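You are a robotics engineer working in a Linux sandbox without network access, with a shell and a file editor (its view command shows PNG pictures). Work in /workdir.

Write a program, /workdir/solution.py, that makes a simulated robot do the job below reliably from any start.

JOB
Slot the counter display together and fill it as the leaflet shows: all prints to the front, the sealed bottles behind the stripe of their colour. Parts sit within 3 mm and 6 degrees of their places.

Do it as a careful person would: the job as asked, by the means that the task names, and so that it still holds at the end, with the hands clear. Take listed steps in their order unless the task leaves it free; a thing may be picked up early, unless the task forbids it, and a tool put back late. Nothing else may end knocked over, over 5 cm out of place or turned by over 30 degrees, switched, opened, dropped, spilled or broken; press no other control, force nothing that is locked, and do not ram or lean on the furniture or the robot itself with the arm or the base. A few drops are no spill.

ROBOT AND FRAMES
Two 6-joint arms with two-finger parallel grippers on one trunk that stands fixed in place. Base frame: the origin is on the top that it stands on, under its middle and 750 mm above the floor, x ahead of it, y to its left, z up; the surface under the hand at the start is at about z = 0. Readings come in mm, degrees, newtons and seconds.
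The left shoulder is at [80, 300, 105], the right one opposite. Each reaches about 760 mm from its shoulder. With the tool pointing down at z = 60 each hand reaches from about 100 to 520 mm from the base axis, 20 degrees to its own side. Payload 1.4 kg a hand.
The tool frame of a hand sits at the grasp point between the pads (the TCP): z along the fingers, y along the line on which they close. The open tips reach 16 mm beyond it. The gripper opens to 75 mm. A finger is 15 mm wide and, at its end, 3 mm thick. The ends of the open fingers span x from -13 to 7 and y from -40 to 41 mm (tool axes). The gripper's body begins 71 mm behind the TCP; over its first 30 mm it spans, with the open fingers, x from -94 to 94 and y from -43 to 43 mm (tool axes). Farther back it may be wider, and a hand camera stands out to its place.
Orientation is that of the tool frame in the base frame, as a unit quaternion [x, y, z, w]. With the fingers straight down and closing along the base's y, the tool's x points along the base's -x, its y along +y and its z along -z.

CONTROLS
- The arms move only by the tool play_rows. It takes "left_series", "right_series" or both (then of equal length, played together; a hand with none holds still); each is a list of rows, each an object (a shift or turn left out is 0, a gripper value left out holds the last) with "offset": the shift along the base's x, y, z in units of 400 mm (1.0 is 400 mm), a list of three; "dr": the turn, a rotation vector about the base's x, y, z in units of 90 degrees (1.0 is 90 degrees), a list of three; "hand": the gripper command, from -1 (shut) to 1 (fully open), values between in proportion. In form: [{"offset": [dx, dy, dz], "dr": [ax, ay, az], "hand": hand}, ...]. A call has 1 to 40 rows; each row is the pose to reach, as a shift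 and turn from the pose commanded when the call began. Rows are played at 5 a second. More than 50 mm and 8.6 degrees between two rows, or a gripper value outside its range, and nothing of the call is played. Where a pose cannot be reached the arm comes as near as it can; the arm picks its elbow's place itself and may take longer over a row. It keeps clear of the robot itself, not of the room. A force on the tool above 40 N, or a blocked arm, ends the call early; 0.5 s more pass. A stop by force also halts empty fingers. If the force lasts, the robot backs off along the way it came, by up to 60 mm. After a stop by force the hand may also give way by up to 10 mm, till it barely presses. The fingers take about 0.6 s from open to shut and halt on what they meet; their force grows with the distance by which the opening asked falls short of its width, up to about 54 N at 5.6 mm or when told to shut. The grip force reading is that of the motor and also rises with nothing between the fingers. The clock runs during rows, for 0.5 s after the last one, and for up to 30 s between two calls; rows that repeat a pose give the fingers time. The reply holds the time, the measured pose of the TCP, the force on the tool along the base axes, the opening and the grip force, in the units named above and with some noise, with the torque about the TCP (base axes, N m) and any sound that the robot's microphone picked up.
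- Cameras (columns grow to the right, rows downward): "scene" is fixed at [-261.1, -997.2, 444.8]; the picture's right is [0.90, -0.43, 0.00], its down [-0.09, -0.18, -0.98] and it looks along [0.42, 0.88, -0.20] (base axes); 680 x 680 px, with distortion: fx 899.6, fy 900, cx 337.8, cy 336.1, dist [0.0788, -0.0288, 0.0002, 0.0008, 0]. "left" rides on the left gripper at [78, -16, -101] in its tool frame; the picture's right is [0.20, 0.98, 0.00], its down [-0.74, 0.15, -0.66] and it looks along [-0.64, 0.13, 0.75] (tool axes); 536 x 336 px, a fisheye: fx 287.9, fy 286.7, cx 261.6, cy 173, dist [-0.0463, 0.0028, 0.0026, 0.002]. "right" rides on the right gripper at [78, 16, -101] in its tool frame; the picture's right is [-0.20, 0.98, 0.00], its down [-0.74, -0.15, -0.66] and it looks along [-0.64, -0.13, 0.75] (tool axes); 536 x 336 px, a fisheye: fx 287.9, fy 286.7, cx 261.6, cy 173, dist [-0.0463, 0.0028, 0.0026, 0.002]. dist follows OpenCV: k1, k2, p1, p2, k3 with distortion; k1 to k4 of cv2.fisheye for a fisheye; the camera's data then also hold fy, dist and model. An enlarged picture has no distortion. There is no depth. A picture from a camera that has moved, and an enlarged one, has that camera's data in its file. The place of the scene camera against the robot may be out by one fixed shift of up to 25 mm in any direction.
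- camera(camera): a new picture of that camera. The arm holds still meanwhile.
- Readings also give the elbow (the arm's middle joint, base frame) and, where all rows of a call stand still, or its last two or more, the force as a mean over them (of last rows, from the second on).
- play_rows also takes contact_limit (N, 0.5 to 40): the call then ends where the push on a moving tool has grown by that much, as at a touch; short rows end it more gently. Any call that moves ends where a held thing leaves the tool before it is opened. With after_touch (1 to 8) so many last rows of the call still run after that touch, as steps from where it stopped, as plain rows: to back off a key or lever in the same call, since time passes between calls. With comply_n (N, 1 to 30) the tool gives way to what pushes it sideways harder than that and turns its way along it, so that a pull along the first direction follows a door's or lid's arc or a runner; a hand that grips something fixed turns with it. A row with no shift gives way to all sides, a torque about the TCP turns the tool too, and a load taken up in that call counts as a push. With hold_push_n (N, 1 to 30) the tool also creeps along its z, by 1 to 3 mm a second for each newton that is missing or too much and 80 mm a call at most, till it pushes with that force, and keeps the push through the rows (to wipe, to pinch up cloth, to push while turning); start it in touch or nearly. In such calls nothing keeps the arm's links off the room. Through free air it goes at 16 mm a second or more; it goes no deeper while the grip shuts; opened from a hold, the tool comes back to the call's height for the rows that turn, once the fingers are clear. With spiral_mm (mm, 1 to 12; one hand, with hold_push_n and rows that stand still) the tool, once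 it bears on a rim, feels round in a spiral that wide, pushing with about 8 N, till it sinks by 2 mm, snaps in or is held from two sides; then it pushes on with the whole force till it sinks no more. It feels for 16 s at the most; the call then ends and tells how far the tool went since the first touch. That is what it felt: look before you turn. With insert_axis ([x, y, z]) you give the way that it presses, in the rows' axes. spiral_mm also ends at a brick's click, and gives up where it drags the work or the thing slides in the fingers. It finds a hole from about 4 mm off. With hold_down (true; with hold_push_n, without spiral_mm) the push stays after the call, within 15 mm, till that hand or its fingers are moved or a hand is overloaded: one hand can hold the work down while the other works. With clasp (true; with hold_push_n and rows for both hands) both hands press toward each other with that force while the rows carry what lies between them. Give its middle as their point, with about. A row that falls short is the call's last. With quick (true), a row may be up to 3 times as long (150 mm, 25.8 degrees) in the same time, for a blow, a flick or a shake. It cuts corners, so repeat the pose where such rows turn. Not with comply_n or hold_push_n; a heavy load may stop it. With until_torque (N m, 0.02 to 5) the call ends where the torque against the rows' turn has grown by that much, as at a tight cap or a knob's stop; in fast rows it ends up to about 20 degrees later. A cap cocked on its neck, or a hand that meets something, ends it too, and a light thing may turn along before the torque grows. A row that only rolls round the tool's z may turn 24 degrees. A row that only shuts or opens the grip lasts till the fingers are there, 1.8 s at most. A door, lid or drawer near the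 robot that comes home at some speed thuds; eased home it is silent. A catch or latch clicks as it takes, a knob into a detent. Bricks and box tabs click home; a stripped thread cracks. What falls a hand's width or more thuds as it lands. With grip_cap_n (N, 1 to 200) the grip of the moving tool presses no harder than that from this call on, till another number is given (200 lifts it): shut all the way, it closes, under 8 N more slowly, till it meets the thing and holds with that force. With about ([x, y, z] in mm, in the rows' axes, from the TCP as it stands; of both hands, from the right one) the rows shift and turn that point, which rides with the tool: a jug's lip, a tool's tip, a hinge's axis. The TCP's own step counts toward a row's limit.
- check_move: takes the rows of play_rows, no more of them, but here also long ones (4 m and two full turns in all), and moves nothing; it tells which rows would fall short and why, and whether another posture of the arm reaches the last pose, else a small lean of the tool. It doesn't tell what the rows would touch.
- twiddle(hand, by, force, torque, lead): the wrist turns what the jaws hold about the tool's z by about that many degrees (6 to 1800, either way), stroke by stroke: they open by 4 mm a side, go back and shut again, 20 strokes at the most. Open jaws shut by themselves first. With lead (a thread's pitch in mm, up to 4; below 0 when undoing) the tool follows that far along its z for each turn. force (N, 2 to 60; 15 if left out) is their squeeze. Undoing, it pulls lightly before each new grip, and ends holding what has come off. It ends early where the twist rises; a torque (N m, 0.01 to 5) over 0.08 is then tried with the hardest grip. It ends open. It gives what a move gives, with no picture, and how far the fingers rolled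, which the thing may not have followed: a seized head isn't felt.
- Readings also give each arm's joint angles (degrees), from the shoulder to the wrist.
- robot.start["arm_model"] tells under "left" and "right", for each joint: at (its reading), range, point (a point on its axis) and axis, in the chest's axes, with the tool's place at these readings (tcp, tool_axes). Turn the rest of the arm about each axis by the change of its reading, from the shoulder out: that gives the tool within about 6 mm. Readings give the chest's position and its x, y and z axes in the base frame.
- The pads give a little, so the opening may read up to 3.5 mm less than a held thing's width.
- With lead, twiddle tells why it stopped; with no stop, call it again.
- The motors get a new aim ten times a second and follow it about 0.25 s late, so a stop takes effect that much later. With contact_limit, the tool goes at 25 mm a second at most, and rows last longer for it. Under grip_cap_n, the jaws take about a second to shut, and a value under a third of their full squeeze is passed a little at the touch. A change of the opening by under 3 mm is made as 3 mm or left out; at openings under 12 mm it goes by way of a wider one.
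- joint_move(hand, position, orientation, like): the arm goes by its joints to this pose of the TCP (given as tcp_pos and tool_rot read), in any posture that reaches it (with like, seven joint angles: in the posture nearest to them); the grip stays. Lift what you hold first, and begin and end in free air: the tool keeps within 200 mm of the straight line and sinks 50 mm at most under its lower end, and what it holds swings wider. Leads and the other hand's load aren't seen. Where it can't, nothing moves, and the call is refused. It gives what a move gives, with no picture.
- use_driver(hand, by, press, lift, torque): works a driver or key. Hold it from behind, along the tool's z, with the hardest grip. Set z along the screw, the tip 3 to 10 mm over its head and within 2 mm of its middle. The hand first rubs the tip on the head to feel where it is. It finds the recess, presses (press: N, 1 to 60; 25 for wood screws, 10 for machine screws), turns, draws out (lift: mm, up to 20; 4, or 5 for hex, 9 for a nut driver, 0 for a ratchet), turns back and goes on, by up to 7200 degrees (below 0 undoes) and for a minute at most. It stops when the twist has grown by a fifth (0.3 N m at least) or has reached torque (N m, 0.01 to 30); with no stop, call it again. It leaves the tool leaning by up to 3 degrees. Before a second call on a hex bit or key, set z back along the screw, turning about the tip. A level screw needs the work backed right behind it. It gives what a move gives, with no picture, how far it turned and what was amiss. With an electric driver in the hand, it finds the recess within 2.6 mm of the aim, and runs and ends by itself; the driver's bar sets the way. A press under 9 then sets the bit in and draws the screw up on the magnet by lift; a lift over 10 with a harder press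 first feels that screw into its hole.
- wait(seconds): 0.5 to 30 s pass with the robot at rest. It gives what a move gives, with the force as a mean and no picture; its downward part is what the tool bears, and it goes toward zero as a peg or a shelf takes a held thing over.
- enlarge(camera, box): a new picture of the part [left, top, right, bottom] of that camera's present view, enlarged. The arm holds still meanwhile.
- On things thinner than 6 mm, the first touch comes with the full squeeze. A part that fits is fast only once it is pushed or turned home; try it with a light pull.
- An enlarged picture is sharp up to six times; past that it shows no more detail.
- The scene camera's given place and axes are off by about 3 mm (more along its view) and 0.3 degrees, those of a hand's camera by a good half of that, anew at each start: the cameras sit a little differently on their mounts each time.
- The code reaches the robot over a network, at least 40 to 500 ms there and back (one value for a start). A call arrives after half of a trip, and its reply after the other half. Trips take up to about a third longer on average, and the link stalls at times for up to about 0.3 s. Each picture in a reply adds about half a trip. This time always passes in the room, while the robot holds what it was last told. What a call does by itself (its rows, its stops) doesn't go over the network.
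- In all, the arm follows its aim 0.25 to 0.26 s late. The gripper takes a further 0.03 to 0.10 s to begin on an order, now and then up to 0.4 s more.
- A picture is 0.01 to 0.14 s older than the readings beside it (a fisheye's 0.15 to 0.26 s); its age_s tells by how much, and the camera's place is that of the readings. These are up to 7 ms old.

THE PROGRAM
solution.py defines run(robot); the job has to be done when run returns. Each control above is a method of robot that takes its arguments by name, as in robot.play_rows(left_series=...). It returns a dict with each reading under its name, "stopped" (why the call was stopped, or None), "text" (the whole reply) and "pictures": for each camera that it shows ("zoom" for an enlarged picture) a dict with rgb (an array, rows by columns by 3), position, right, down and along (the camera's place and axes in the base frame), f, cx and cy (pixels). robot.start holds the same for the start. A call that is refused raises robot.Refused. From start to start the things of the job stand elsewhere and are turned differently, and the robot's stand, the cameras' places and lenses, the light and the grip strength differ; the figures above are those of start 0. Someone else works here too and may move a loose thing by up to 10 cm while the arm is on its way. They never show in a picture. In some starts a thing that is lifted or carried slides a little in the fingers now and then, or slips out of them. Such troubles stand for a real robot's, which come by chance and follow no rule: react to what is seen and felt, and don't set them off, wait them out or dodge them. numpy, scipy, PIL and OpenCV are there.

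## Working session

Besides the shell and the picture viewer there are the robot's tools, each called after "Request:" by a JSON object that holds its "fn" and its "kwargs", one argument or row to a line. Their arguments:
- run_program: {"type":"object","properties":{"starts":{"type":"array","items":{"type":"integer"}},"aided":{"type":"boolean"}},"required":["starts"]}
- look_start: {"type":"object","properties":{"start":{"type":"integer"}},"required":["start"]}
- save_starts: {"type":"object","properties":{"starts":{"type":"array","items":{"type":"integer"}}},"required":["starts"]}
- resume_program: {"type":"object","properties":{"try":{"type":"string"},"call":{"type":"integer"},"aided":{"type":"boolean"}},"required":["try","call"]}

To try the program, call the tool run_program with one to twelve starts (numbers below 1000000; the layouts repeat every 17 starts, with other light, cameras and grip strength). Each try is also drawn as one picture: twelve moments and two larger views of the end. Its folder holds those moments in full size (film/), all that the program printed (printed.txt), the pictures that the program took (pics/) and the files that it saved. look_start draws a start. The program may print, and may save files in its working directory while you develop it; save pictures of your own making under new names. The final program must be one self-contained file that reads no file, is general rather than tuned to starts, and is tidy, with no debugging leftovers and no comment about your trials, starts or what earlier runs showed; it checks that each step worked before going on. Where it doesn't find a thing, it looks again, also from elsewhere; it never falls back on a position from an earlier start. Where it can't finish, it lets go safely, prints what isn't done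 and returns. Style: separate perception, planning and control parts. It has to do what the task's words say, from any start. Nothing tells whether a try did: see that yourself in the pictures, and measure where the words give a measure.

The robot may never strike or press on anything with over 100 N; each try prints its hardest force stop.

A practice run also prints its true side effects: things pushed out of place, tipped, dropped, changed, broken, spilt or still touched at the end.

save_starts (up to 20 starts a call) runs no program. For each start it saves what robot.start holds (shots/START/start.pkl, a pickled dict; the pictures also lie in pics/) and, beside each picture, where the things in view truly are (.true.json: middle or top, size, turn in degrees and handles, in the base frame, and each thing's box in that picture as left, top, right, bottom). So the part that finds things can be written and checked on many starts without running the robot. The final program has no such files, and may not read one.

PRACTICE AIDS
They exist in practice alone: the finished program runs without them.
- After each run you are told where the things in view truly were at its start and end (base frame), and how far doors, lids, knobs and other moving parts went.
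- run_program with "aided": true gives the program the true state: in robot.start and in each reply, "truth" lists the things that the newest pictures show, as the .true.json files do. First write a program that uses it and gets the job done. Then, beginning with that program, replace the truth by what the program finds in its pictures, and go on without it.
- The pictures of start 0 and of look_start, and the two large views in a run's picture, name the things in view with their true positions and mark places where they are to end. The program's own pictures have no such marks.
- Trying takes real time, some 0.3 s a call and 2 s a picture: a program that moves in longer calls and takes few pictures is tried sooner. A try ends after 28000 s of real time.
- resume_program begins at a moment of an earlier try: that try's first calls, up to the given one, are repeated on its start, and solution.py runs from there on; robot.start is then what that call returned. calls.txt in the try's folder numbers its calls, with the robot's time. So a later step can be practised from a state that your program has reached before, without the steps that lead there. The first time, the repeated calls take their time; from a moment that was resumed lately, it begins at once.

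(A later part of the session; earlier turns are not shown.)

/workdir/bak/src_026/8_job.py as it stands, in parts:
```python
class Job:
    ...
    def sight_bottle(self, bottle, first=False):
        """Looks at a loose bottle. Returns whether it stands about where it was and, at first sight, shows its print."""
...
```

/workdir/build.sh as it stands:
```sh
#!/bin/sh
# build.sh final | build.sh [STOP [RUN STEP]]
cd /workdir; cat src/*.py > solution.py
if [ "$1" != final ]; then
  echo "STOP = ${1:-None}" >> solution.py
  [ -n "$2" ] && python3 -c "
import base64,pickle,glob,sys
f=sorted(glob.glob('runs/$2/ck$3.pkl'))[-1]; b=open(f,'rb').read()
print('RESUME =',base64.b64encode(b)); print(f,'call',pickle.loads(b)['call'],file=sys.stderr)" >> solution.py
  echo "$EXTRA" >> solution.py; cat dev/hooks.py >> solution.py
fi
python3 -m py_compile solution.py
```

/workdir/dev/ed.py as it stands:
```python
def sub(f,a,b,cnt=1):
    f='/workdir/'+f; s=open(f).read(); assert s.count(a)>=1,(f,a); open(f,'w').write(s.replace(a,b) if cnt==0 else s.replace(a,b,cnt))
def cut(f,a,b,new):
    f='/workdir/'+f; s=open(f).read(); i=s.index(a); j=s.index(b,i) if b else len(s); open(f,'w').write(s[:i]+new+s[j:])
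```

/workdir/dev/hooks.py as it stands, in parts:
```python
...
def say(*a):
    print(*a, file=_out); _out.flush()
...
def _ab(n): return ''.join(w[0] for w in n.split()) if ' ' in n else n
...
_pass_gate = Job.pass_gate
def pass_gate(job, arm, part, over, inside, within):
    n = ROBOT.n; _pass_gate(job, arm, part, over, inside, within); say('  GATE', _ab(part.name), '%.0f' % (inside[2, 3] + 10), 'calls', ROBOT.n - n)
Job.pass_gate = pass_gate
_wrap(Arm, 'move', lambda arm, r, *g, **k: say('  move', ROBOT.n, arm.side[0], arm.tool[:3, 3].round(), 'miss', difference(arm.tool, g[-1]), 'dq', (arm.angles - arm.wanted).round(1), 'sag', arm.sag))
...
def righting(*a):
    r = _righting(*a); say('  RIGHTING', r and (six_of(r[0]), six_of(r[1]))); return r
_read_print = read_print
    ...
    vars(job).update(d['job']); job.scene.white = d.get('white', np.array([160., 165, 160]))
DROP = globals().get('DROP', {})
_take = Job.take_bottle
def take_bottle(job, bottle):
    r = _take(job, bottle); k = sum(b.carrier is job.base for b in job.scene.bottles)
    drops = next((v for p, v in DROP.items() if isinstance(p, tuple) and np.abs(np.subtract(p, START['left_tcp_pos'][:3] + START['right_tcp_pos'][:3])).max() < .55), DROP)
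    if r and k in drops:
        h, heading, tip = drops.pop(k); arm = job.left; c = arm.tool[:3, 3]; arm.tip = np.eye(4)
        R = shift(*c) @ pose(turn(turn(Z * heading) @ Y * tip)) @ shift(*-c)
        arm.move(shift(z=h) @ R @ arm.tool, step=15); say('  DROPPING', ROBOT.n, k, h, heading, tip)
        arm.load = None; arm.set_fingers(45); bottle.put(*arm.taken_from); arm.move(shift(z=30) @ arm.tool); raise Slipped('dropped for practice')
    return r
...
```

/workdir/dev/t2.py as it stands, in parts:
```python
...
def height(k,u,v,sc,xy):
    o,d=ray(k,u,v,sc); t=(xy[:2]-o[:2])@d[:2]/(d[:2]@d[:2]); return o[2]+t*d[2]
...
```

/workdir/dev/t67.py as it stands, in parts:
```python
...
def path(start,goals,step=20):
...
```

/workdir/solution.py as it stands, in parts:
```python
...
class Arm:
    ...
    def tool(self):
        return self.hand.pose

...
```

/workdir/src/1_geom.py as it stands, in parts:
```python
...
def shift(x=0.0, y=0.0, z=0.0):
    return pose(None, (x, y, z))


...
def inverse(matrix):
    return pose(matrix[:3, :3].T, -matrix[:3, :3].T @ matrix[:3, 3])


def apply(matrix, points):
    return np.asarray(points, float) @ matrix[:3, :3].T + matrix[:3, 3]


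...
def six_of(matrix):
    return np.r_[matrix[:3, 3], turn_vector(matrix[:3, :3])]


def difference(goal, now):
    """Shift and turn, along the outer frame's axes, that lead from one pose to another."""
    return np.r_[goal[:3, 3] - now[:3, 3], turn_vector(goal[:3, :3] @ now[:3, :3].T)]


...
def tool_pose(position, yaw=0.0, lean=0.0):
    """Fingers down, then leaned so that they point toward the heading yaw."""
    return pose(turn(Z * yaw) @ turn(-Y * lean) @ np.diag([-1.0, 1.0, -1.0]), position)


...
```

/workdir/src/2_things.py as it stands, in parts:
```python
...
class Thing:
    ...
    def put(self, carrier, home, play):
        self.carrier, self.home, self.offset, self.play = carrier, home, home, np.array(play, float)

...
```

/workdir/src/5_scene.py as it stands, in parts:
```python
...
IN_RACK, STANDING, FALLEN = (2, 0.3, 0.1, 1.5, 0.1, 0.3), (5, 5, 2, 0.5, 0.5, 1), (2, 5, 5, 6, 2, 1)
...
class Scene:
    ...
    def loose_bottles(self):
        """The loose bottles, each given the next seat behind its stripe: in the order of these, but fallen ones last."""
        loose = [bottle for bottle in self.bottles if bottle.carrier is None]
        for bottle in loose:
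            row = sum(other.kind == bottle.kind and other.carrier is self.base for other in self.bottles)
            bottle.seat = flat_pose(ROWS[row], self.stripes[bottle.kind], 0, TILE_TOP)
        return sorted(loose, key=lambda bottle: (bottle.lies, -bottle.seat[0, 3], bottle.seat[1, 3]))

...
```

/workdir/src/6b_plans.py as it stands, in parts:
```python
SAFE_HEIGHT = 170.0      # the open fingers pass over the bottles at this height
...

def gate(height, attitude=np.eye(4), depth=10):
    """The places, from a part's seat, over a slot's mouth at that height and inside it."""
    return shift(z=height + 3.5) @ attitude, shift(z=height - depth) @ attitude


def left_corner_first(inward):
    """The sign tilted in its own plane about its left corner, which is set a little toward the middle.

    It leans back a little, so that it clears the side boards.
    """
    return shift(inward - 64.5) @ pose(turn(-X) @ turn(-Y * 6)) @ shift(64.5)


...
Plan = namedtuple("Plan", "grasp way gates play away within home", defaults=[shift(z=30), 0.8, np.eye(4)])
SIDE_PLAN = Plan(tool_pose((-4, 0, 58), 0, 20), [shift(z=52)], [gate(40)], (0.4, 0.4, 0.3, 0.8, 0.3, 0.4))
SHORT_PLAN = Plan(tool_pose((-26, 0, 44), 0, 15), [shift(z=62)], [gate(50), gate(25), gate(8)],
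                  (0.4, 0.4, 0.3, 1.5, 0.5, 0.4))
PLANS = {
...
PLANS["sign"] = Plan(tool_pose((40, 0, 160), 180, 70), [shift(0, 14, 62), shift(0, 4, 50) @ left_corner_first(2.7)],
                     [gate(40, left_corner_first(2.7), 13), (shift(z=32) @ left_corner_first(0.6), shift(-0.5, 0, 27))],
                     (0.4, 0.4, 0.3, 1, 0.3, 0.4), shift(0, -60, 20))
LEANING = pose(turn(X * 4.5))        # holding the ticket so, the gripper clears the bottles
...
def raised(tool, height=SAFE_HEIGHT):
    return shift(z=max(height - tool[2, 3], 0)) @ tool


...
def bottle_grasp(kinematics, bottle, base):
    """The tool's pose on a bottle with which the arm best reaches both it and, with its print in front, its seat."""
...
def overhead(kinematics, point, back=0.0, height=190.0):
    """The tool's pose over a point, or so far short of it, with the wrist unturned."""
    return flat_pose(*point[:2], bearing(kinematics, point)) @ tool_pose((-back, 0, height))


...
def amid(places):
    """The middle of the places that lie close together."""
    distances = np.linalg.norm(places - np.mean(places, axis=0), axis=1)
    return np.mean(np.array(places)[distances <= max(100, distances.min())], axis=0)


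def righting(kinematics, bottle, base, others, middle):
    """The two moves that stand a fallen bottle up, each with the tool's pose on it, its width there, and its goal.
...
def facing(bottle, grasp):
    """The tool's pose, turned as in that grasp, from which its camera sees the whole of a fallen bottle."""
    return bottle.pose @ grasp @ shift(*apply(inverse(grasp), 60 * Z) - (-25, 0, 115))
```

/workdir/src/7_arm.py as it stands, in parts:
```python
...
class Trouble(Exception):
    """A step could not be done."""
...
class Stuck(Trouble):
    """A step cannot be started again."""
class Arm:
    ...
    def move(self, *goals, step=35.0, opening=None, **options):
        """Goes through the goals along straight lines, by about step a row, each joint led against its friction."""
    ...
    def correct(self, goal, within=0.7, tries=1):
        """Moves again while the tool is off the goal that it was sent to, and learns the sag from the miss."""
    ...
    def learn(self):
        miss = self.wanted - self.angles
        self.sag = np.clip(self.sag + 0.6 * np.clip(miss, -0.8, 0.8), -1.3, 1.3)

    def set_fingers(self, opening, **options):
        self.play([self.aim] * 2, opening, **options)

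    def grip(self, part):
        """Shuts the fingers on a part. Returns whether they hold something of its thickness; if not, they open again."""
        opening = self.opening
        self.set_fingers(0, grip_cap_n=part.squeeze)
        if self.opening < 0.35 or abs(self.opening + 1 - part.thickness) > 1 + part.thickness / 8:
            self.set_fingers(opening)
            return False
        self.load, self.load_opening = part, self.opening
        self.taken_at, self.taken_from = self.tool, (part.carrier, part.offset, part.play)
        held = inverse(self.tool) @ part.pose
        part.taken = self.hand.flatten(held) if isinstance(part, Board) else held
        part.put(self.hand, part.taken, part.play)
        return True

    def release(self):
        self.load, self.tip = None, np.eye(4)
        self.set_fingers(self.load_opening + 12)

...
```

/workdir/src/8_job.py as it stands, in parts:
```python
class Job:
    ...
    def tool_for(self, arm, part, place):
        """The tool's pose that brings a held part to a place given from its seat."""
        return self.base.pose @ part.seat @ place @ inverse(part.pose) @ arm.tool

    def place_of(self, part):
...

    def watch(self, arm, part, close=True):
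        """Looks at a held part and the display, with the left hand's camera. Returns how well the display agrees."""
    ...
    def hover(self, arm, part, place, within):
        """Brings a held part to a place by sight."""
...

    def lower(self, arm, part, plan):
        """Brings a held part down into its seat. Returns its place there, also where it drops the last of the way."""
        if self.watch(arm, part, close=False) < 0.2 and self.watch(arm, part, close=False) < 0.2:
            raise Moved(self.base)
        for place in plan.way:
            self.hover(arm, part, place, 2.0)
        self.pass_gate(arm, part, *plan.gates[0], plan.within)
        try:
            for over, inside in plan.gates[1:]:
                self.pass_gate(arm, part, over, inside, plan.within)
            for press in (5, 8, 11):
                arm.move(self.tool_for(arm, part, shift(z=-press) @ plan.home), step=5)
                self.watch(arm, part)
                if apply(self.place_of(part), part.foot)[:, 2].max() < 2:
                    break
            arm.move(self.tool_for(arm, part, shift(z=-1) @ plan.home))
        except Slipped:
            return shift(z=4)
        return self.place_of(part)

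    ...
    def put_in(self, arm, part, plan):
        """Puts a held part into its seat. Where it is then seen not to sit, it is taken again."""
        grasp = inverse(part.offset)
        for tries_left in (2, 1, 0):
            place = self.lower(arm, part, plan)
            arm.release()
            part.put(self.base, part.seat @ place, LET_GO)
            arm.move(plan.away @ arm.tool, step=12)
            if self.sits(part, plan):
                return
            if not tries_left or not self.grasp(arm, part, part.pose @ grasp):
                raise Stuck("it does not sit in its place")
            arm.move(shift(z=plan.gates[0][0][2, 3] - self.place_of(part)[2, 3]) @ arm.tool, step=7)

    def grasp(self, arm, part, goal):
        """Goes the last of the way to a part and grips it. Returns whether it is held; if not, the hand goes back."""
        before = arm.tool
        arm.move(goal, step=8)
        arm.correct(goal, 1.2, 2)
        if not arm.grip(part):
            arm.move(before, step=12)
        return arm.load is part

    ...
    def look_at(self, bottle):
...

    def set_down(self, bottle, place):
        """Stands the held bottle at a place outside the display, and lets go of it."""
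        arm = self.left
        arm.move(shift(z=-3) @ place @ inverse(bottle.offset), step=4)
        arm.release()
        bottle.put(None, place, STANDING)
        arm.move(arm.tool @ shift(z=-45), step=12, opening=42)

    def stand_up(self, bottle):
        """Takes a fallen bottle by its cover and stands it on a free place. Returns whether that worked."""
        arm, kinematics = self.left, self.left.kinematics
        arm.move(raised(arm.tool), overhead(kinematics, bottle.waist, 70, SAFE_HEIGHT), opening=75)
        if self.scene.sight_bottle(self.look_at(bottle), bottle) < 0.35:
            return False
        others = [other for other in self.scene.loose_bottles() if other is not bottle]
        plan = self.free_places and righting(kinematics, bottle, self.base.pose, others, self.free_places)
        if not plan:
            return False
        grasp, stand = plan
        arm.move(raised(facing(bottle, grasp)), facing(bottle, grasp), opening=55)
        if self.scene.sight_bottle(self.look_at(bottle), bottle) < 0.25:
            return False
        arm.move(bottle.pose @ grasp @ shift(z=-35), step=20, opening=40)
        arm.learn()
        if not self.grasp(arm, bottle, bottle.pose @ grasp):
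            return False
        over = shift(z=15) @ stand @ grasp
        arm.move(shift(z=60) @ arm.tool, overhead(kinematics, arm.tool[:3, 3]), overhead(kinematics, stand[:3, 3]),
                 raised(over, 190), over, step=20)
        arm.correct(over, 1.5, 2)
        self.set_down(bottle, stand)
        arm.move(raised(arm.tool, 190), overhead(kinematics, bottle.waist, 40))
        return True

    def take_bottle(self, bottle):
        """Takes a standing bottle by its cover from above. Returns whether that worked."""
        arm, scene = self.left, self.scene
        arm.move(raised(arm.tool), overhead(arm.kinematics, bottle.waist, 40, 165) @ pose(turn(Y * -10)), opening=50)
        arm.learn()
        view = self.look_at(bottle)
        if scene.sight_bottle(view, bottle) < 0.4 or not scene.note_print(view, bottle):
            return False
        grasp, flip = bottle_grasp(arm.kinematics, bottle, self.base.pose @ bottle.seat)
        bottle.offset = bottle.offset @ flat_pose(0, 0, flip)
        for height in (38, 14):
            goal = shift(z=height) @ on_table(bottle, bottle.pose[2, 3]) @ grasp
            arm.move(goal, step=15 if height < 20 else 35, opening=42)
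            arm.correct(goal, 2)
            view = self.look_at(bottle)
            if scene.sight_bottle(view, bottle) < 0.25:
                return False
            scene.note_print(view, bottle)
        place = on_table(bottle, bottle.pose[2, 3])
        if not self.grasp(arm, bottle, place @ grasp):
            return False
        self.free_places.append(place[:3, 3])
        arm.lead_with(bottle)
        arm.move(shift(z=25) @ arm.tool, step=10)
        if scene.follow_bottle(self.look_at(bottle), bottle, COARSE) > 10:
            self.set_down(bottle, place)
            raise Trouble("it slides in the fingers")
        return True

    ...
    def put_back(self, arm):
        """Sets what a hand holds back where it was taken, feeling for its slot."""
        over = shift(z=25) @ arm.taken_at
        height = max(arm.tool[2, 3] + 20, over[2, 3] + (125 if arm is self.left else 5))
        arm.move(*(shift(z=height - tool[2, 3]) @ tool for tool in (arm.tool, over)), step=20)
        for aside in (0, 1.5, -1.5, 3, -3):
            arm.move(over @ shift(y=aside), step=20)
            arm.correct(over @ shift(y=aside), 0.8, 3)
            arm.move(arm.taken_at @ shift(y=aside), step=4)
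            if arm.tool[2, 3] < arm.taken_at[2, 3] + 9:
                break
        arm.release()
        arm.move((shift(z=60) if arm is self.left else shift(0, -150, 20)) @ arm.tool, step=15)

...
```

```bash
cd /workdir && cat src/1_geom.py | sed -n 1,110p
```

```text
"""Slots the counter display together and fills it, following its leaflet.

The file has four parts: geometry and the shapes of the things, perception, planning, and control.
Lengths are in mm and angles in degrees. A pose is a 4 x 4 matrix.
"""
from collections import namedtuple
from copy import copy
from functools import partial

import cv2
import numpy as np
from scipy.optimize import least_squares
from scipy.spatial import ConvexHull
from scipy.spatial.transform import Rotation

# ======================================================================================
# Geometry
# ======================================================================================

X, Y, Z = np.eye(3)


def pose(rotation=None, position=(0, 0, 0)):
    matrix = np.eye(4)
    if rotation is not None:
        matrix[:3, :3] = rotation
    matrix[:3, 3] = position
    return matrix


def shift(x=0.0, y=0.0, z=0.0):
    return pose(None, (x, y, z))


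def turn(vector):
    """Rotation matrix of a rotation vector in degrees."""
    return cv2.Rodrigues(np.radians(np.asarray(vector, float)))[0]


def turn_vector(rotation):
    return np.degrees(Rotation.from_matrix(rotation).as_rotvec())


def flat_pose(x, y, yaw, z=0.0):
    return pose(turn(Z * yaw), (x, y, z))


def yaw_of(matrix):
    return np.degrees(np.arctan2(matrix[1, 0], matrix[0, 0]))


def inverse(matrix):
    return pose(matrix[:3, :3].T, -matrix[:3, :3].T @ matrix[:3, 3])


def apply(matrix, points):
    return np.asarray(points, float) @ matrix[:3, :3].T + matrix[:3, 3]


def small_pose(six):
    return pose(turn(six[3:]), six[:3])


def six_of(matrix):
    return np.r_[matrix[:3, 3], turn_vector(matrix[:3, :3])]


def difference(goal, now):
    """Shift and turn, along the outer frame's axes, that lead from one pose to another."""
    return np.r_[goal[:3, 3] - now[:3, 3], turn_vector(goal[:3, :3] @ now[:3, :3].T)]


def moved(matrix, six):
    return pose(turn(six[3:]) @ matrix[:3, :3], matrix[:3, 3] + six[:3])


def carried_motion(offset):
    """The matrix that turns a small move of a carrier into that of a thing at this offset on it."""
    back = offset[:3, :3].T
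    matrix = np.zeros((6, 6))
    matrix[:3, :3] = matrix[3:, 3:] = back
    matrix[:3, 3:] = back @ np.radians(np.cross(np.eye(3), offset[:3, 3])).T
    return matrix


def unit(vectors):
    vectors = np.asarray(vectors, float)
    return vectors / np.maximum(np.linalg.norm(vectors, axis=-1, keepdims=True), 1e-9)


def wrap(angle, period=360.0):
    return (angle + period / 2) % period - period / 2


def tool_pose(position, yaw=0.0, lean=0.0):
    """Fingers down, then leaned so that they point toward the heading yaw."""
    return pose(turn(Z * yaw) @ turn(-Y * lean) @ np.diag([-1.0, 1.0, -1.0]), position)


class Solid:
    """A convex solid with rounded edges: its face planes, and its edges with the faces that meet there."""

    def __init__(self, corners, colour, radius=0.0):
        self.corners = np.asarray(corners, float)
        self.colour, self.radius = colour, radius
        planes = ConvexHull(self.corners).equations
        self.planes = planes[np.sort(np.unique(planes.round(4) + 0.0, axis=0, return_index=True)[1])]
        on_plane = np.abs(self.corners @ self.planes[:, :3].T + self.planes[:, 3]) < 1e-4
        self.edges = []
        for i in range(len(self.planes)):
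```

```bash
cd /workdir && python3 - <<'E'
import sys; sys.path.insert(0,'dev')
from ed import *
J='src/8_job.py'; P='src/6b_plans.py'; A='src/7_arm.py'
sub(A,'''    def grip(self, part):
        """Shuts the fingers on a part. Returns whether they hold something of its thickness; if not, they open again."""
        opening = self.opening
        self.set_fingers(0, grip_cap_n=part.squeeze)
        if self.opening < 0.35 or abs(self.opening + 1 - part.thickness) > 1 + part.thickness / 8:
''','''    def grip(self, part, width):
        """Shuts the fingers on a part. Returns whether they hold something of that width; if not, they open again."""
        opening = self.opening
        self.set_fingers(0, grip_cap_n=part.squeeze)
        if self.opening < 0.35 or abs(self.opening + 1 - width) > 1 + width / 8:
''')
sub(J,'def grasp(self, arm, part, goal):','def grasp(self, arm, part, goal, width=None):')
sub(J,'if not arm.grip(part):','if not arm.grip(part, width or part.thickness):')
cut(J,'    def set_down(self, bottle, place):','    def take_bottle(','''    def set_down(self, bottle, place):
        """Sets the held bottle down at a place outside the display, and lets go of it."""
        arm = self.left
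        arm.move(shift(z=-3) @ place @ inverse(bottle.offset), step=4)
        arm.release()
        bottle.put(None, place, STANDING)
        arm.move(arm.tool @ shift(z=-45), step=12, opening=arm.opening + 10)

    def move_fallen(self, bottle, grasp, width, place):
        """Takes a fallen bottle, which has that width at the grasp, to a place. Returns whether it could be taken."""
        arm, station = self.left, facing(bottle, grasp)
        arm.move(raised(station, 150), station, opening=width + 30)
        if self.scene.sight_bottle(self.look_at(bottle), bottle) < 0.25:
            return False
        arm.move(bottle.pose @ grasp @ shift(z=-35), step=20, opening=width + 22)
        arm.learn()
        if not self.grasp(arm, bottle, bottle.pose @ grasp, width):
            return False
        over = shift(z=15) @ place @ grasp
        arm.move(raised(arm.tool, 150), overhead(arm.kinematics, place[:3, 3]), raised(over, 150), over, step=20)
        arm.correct(over, 1.5, 2)
        if np.linalg.norm(difference(over, arm.tool)) > 20:
            raise Stuck("a fallen bottle cannot be stood up")
        self.set_down(bottle, place)
        arm.move(raised(arm.tool, 150), overhead(arm.kinematics, bottle.waist, 40))
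        return True

    def stand_up(self, bottle):
        """Stands a fallen bottle on the tray. Returns whether that worked."""
        arm = self.left
        arm.move(raised(arm.tool), overhead(arm.kinematics, bottle.waist, 70, SAFE_HEIGHT), opening=75)
        if not self.free_places or self.scene.sight_bottle(self.look_at(bottle), bottle) < 0.35:
            return False
        others = [other for other in self.scene.loose_bottles() if other is not bottle]
        moves = righting(arm.kinematics, bottle, self.base.pose, others, amid(self.free_places))
        return bool(moves) and all(self.move_fallen(bottle, *move) for move in moves)

''')
sub(J,'bottle_grasp(arm.kinematics, bottle, self.base.pose @ bottle.seat)','bottle_grasp(arm.kinematics, bottle, self.base.pose)')
# gates
cut(P,'def gate(height','def left_corner_first','''# The places, from a part's seat, over a slot's mouth and inside it; and for each try, a shift along the part.
Gate = namedtuple("Gate", "over inside sways", defaults=[(0,) * 6])


def gate(height, attitude=np.eye(4), depth=10):
    """The gate of a slot whose mouth is at that height."""
    return Gate(shift(z=height + 3.5) @ attitude, shift(z=height - depth) @ attitude)


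''')
sub(P,'''SHORT_PLAN = Plan(tool_pose((-26, 0, 44), 0, 15), [shift(z=62)], [gate(50), gate(25), gate(8)],
''','''CROSSING = gate(25)._replace(sways=(0, -3, 1, -3, 4, -1))     # the long divider may lean either way
SHORT_PLAN = Plan(tool_pose((-26, 0, 44), 0, 15), [shift(z=62)], [gate(50), CROSSING, gate(8)],
''')
sub(P,'''[gate(40, left_corner_first(2.7), 13), (shift(z=32) @ left_corner_first(0.6), shift(-0.5, 0, 27))],''','''[gate(40, left_corner_first(2.7), 13),
                      Gate(shift(z=32) @ left_corner_first(0.6), shift(-0.5, 0, 27))],''')
cut(J,'    def pass_gate(','    def lower(','''    def pass_gate(self, arm, part, slot, within):
        """Lowers a held part into a slot. Where it lands on the rim, it starts again from against its slide."""
        bias = np.zeros(2)
        for sway in slot.sways:
            aside = shift(*bias + (sway, 0))
            self.hover(arm, part, aside @ slot.over, within)
            before = self.place_of(part)[:3, 3]
            arm.move(self.tool_for(arm, part, aside @ slot.inside), step=2.5)
            self.watch(arm, part)
            if np.max((apply(self.place_of(part), part.foot) - apply(slot.inside, part.foot))[:, 2]) < 7:
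                return
            bias = np.clip(0.3 * (before - self.place_of(part)[:3, 3]), -1.2, 1.2)[:2]
        arm.move(shift(z=15) @ arm.tool, step=8)
        raise Trouble("it does not enter its slot")

''')
sub(J,'self.pass_gate(arm, part, *plan.gates[0], plan.within)','self.pass_gate(arm, part, plan.gates[0], plan.within)')
sub(J,'''            for over, inside in plan.gates[1:]:
                self.pass_gate(arm, part, over, inside, plan.within)''','''            for slot in plan.gates[1:]:
                self.pass_gate(arm, part, slot, plan.within)''')
sub(J,'plan.gates[0][0][2, 3]','plan.gates[0].over[2, 3]')
H='dev/hooks.py'
cut(H,'def pass_gate(job','Job.pass_gate =','''def pass_gate(job, arm, part, slot, within):
    n = ROBOT.n; _pass_gate(job, arm, part, slot, within); say('  GATE', _ab(part.name), '%.0f' % (slot.inside[2, 3] + 10), 'calls', ROBOT.n - n)
''')
sub(H,"say('  RIGHTING', r and (six_of(r[0]), six_of(r[1]))); return r","say('  RIGHTING', [(six_of(g), w, six_of(p)) for g, w, p in r]); return r")
sub(H,"np.abs(np.subtract(p, START['left_tcp_pos'][:3] + START['right_tcp_pos'][:3])).max() < .55","np.abs(np.subtract(p, START['left_tcp_pos'][:3] + START['right_tcp_pos'][:3])).max() < DROP_TOL")
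sub(H,"DROP = globals().get('DROP', {})","DROP = globals().get('DROP', {}); DROP_TOL = globals().get('DROP_TOL', .55)")
E
./build.sh final; tail -45 runs/028_start56/trace.txt | cut -c1-220; tail -2 runs/028_start56/truth.txt | cut -c1-900
```

```text
    spots 36 l0.58(428,484 h0)
  best_of 532 lb 7 0.73 play 2 [ 1.7 14.1  1.   9.5  2.5  0.3]
  RIGHTING None
  move 533 l [417. 261. 170.] miss [ 3.7  0.6 -4.6 -1.9  0.4  0.4] dq [-1.1  0.8  0.  -0.6 -2.  -0.2] sag [-0.8  0.2  1.3 -1.2 -0.8  0.9]
  move 535 l [425. 414. 170.] miss [ 2.1  3.9 -4.6 -1.7 -0.1  0.8] dq [-1.2  1.  -0.3 -0.2 -1.6  0.3] sag [-0.8  0.2  1.3 -1.2 -0.8  0.9]
  move 537 l [315. 462. 168.] miss [ 2.6  2.1 -6.9 -1.8 -0.5  0.5] dq [-1.1  1.   0.5 -1.  -1.8  0. ] sag [-0.8  0.2  1.3 -1.2 -0.8  0.9]
  move 539 l [207. 370. 170.] miss [ 4.5  1.5 -5.  -0.9 -2.1  0.4] dq [-1.1  0.9  0.8 -1.4 -1.5 -0.1] sag [-0.8  0.2  1.3 -1.2 -0.8  0.9]
    spots 1 
    spots 36 l0.61(428,484 h0) l0.26(393,489 h170) l0.24(438,449 h70) l0.21(363,454 h80) l0.21(478,489 h-170) l0.19(348,489 h10) l0.17(438,519 h-70) l0.13(363,539 h-80)
  bottles [('lemon', [428.0, 484.0, 22.0])]
  move 541 l [368. 456. 167.] miss [ 1.8  3.4 -3.2  1.  -4.6  1.4] dq [-1.   1.4 -1.1  0.4 -1.2  0.5] sag [-0.8  0.2  1.3 -1.2 -0.8  0.9]
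    spots 36 l0.57(428,484 h0)
  best_of 542 lb 7 0.73 play 2 [ 1.7 14.2  0.9  9.5  2.4  0.3]
  RIGHTING None
  TROUBLE 542 Trouble('no bottle is found that can be taken')
  move 543 l [369. 458. 169.] miss [ 1.3  1.6 -1.  -0.7 -0.9  0.8] dq [-0.7  0.7 -0.8  0.3 -1.1  0.2] sag [-0.8  0.2  1.3 -1.2 -0.8  0.9]
  move 544 r [471.  -6. 191.] miss [ -1.7  -3.1 -11.8  -2.    1.4  -0.1] dq [ 0.   1.  -0.6  3.2  1.1 -1.8] sag [ 0.1  0.2 -0.2  0.5  0.2 -0.2]
  move 545 r [472.  -2. 189.] miss [-0.6  0.9 -0.5 -0.4 -0.   0.7] dq [ 0.1  0.7 -1.3  2.  -0.2 -1.4] sag [ 0.1  0.2 -0.2  0.5  0.2 -0.2]
  move 546 r [471.  -3. 189.] miss [-1.1 -0.  -1.  -0.2 -0.2  0.6] dq [ 0.1  0.3 -0.6  1.4 -0.1 -1.3] sag [-0.  -0.2  0.3  0.   0.4  0.3]
  move 547 r [471.  -3. 189.] miss [-1.1  0.2 -1.  -0.2 -0.1  0.5] dq [ 0.1  0.2 -0.4  1.  -0.1 -1. ] sag [-0.  -0.4  0.7 -0.4  0.4  0.8]
  move 548 r [471.  -3. 189.] miss [-1.  -0.  -1.1 -0.2 -0.1  0.5] dq [ 0.   0.2 -0.4  1.  -0.1 -1. ] sag [-0.1 -0.5  0.9 -0.9  0.5  1.3]
  move 549 r [473.   1. 181.] miss [ 0.5  4.  16.5  2.6 -1.6  1.9] dq [-0.2 -0.2 -1.5 -0.8 -2.7  0. ] sag [-0.1 -0.5  0.9 -0.9  0.5  1.3]
  move 550 r [470.  -4. 188.] miss [-1.3 -0.9 -1.8  0.2  0.4  0.5] dq [-0.2  0.1  0.2  0.4 -0.6 -0.5] sag [-0.1 -0.5  0.9 -0.9  0.5  1.3]
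  move 551 r [471.  -4. 189.] miss [-0.2 -0.9 -1.1  0.   0.4 -0.1] dq [-0.1  0.   0.1  0.1 -0.   0.2] sag [ 0.  -0.6  0.8 -1.1  0.8  1.3]
  move 552 r [470.  -4. 188.] miss [-0.5 -0.8 -1.5  0.   0.3  0. ] dq [-0.1  0.   0.2  0.2 -0.1 -0.1] sag [ 0.1 -0.6  0.7 -1.2  0.9  1.2]
  move 553 r [471.  -4. 189.] miss [ 0.1 -1.  -0.8 -0.4  0.2 -0.3] dq [-0.  -0.  -0.   0.3  0.3  0. ] sag [ 0.1 -0.6  0.6 -1.3  0.9  1.3]
  move 554 r [472.   1. 182.] miss [ 1.5  4.3 17.   2.3 -1.9  1.4] dq [-0.  -0.4 -1.3 -1.2 -2.1  0.4] sag [ 0.1 -0.6  0.6 -1.3  0.9  1.3]
  move 555 r [473.  -2. 187.] miss [-0.7  1.1 -2.3 -0.3  0.1  0.2] dq [ 0.2  0.3 -0.1  0.4  0.1 -0.4] sag [ 0.1 -0.6  0.6 -1.3  0.9  1.3]
  move 556 r [474.  -3. 189.] miss [-0.1  0.3 -1.2 -0.2  0.1  0.1] dq [ 0.1  0.2 -0.2  0.4  0.1 -0.2] sag [ 0.  -0.8  0.7 -1.3  0.9  1.3]
  move 557 r [473.  -3. 188.] miss [-0.4  0.4 -1.3 -0.2  0.1  0.1] dq [ 0.1  0.1 -0.1  0.4  0.2 -0.2] sag [-0.  -0.9  0.8 -1.3  0.8  1.3]
  move 558 r [474.  -3. 188.] miss [-0.3  0.2 -1.3 -0.2  0.1  0.1] dq [ 0.1  0.1 -0.1  0.4  0.2 -0.2] sag [-0.1 -1.   0.9 -1.3  0.7  1.3]
  move 559 r [474.   2. 181.] miss [-0.2  5.2 16.7  2.6 -1.4  1.8] dq [-0.  -0.2 -1.5 -0.9 -2.7  0.3] sag [-0.1 -1.   0.9 -1.3  0.7  1.3]
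  move 560 r [469.  -4. 189.] miss [-0.8 -0.8 -0.6 -0.1  0.6 -0. ] dq [-0.1  0.1 -0.3  0.7 -0.2 -0. ] sag [-0.1 -1.   0.9 -1.3  0.7  1.3]
  move 561 r [469.  -4. 189.] miss [-0.2 -1.3 -1.  -0.1  0.4 -0.1] dq [-0.2  0.1 -0.2  0.6 -0.1 -0.2] sag [-0.  -1.1  1.  -1.3  0.8  1.3]
  move 562 r [468.  -3. 189.] miss [-1.6 -0.6 -0.7 -0.3  0.1 -0.1] dq [ 0.1 -0.3  0.4  0.2  0.3 -0.1] sag [ 0.1 -1.2  1.1 -1.3  0.9  1.3]
  move 563 r [467.  -3. 188.] miss [-1.9 -0.  -1.5 -0.3  0.1  0. ] dq [ 0.1 -0.2  0.3  0.4  0.2 -0.3] sag [ 0.  -1.   0.9 -1.3  0.7  1.3]
  move 564 r [470.   1. 182.] miss [ 0.2  3.5 17.4  2.  -2.   1.3] dq [-0.  -0.7 -1.3 -0.6 -1.8 -0. ] sag [ 0.  -1.   0.9 -1.3  0.7  1.3]
  move 565 r [473.  -2. 188.] miss [-2.1  0.6 -1.7 -0.2  0.5  0.2] dq [ 0.2  0.1 -0.1  0.8  0.  -0.2] sag [ 0.  -1.   0.9 -1.3  0.7  1.3]
  move 566 r [474.  -3. 188.] miss [-1.6 -0.2 -1.3 -0.2  0.6  0. ] dq [ 0.   0.1 -0.1  0.7 -0.  -0.1] sag [-0.1 -1.   1.  -1.3  0.7  1.3]
  move 567 r [474.  -3. 188.] miss [-1.9 -0.  -1.4 -0.2  0.4  0.1] dq [ 0.1 -0.   0.1  0.4 -0.  -0.1] sag [-0.1 -1.1  1.  -1.3  0.7  1.3]
  move 568 r [474.  -3. 188.] miss [-1.7 -0.3 -1.7 -0.2  0.4  0.1] dq [ 0.  -0.   0.2  0.4 -0.  -0.1] sag [-0.1 -1.1  1.  -1.3  0.7  1.3]
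  move 569 r [473.   1. 182.] miss [-2.   4.  16.9  2.3 -1.6  1.7] dq [ 0.  -0.7 -1.  -0.5 -2.3 -0.1] sag [-0.1 -1.1  1.  -1.3  0.7  1.3]
  move 571 r [ 475. -158.  179.] miss [ 0.7 -3.8 -7.4 -2.5  0.7 -0.8] dq [ 0.1 -0.4  0.9 -1.5  2.5  1.8] sag [-0.1 -1.1  1.  -1.3  0.7  1.3]
  move 572 r [ 477. -161.  175.] miss [ 2.  -3.5 -3.8 -1.4  0.1 -0.7] dq [-0.1 -0.1  0.3 -1.1  1.4  1. ] sag [-0.1 -1.1  1.  -1.3  0.7  1.3]
END call 572 t 954.5 cpu 314.750009116
571 pt 236,53,24 y-77.0 t5; sd 293,218,37 y0.0 t0; sd 293,263,37 y0.0 t0; ld 293,241,37 y-90.0 t0; sfb 248,240,38 y-90.0 t0; ssb 293,308,55 y0.0 t0; ssb 294,172,55 y0.0 t0; tsb 476,18,105 y-90.0 t14; sls 416,477,24 y-89.0 t90; sms 272,240,80 y0.0 t0; srs 271,196,80 y-180.0 t0; sls 317,286,80 y179.0 t0; sms 314,240,80 y179.0 t0; srs 317,194,80 y-179.0 t0; sbt 347,443,6 y-83.0 t0; sb 472,-277,48 y-70.0 t0
572 pt 236,53,24 y-77.0 t5; sd 293,218,37 y0.0 t0; sd 293,263,37 y0.0 t0; ld 293,241,37 y-90.0 t0; sfb 248,240,38 y-90.0 t0; ssb 293,308,55 y0.0 t0; ssb 294,172,55 y0.0 t0; tsb 476,18,105 y-90.0 t14; sls 416,477,24 y-89.0 t90; sms 272,240,80 y0.0 t0; srs 271,196,80 y-180.0 t0; sls 317,286,80 y179.0 t0; sms 314,240,80 y179.0 t0; srs 317,194,80 y-179.0 t0; sbt 347,443,6 y-83.0 t0; sb 472,-277,48 y-70.0 t0
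```

```bash
cd /workdir && python3 - <<'E'
import sys; sys.path.insert(0,'dev')
from ed import *
J='src/8_job.py'; H='dev/hooks.py'
sub(J,'''        over = shift(z=25) @ arm.taken_at
        height = max(arm.tool[2, 3] + 20, over[2, 3] + (125 if arm is self.left else 5))''','''        over = shift(z=25) @ arm.taken_at
        height = max(arm.tool[2, 3] + 20, over[2, 3] + (125 if arm is self.left else 25))''')
sub(J,'for aside in (0, 1.5, -1.5, 3, -3):','for aside in (0, 1.5, -1.5, 3, -3, 4.5, -4.5):')
sub(H,"    drops = next(","""    if DROP.pop('random', None):
        g = np.random.default_rng(int(abs(sum(START['left_tcp_pos']) + sum(START['right_tcp_pos'])) * 10)); DROP[int(g.integers(6))] = (50, float(g.integers(-9, 9) * 20), 30)
    drops = next(""")
E
EXTRA="DROP={'random':1}" ./build.sh None; mkdir -p bak/src_029 && cp src/*.py bak/src_029/; grep -n "DROP" solution.py | cut -c1-150
```

```text
1839:DROP={'random':1}
1961:DROP = globals().get('DROP', {}); DROP_TOL = globals().get('DROP_TOL', .55)
1965:    if DROP.pop('random', None):
1966:        g = np.random.default_rng(int(abs(sum(START['left_tcp_pos']) + sum(START['right_tcp_pos'])) * 10)); DROP[int(g.integers(6))] = (50, float
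1967:    drops = next((v for p, v in DROP.items() if isinstance(p, tuple) and np.abs(np.subtract(p, START['left_tcp_pos'][:3] + START['right_tcp_pos']
1971:        arm.move(shift(z=h) @ R @ arm.tool, step=15); say('  DROPPING', ROBOT.n, k, h, heading, tip)
```

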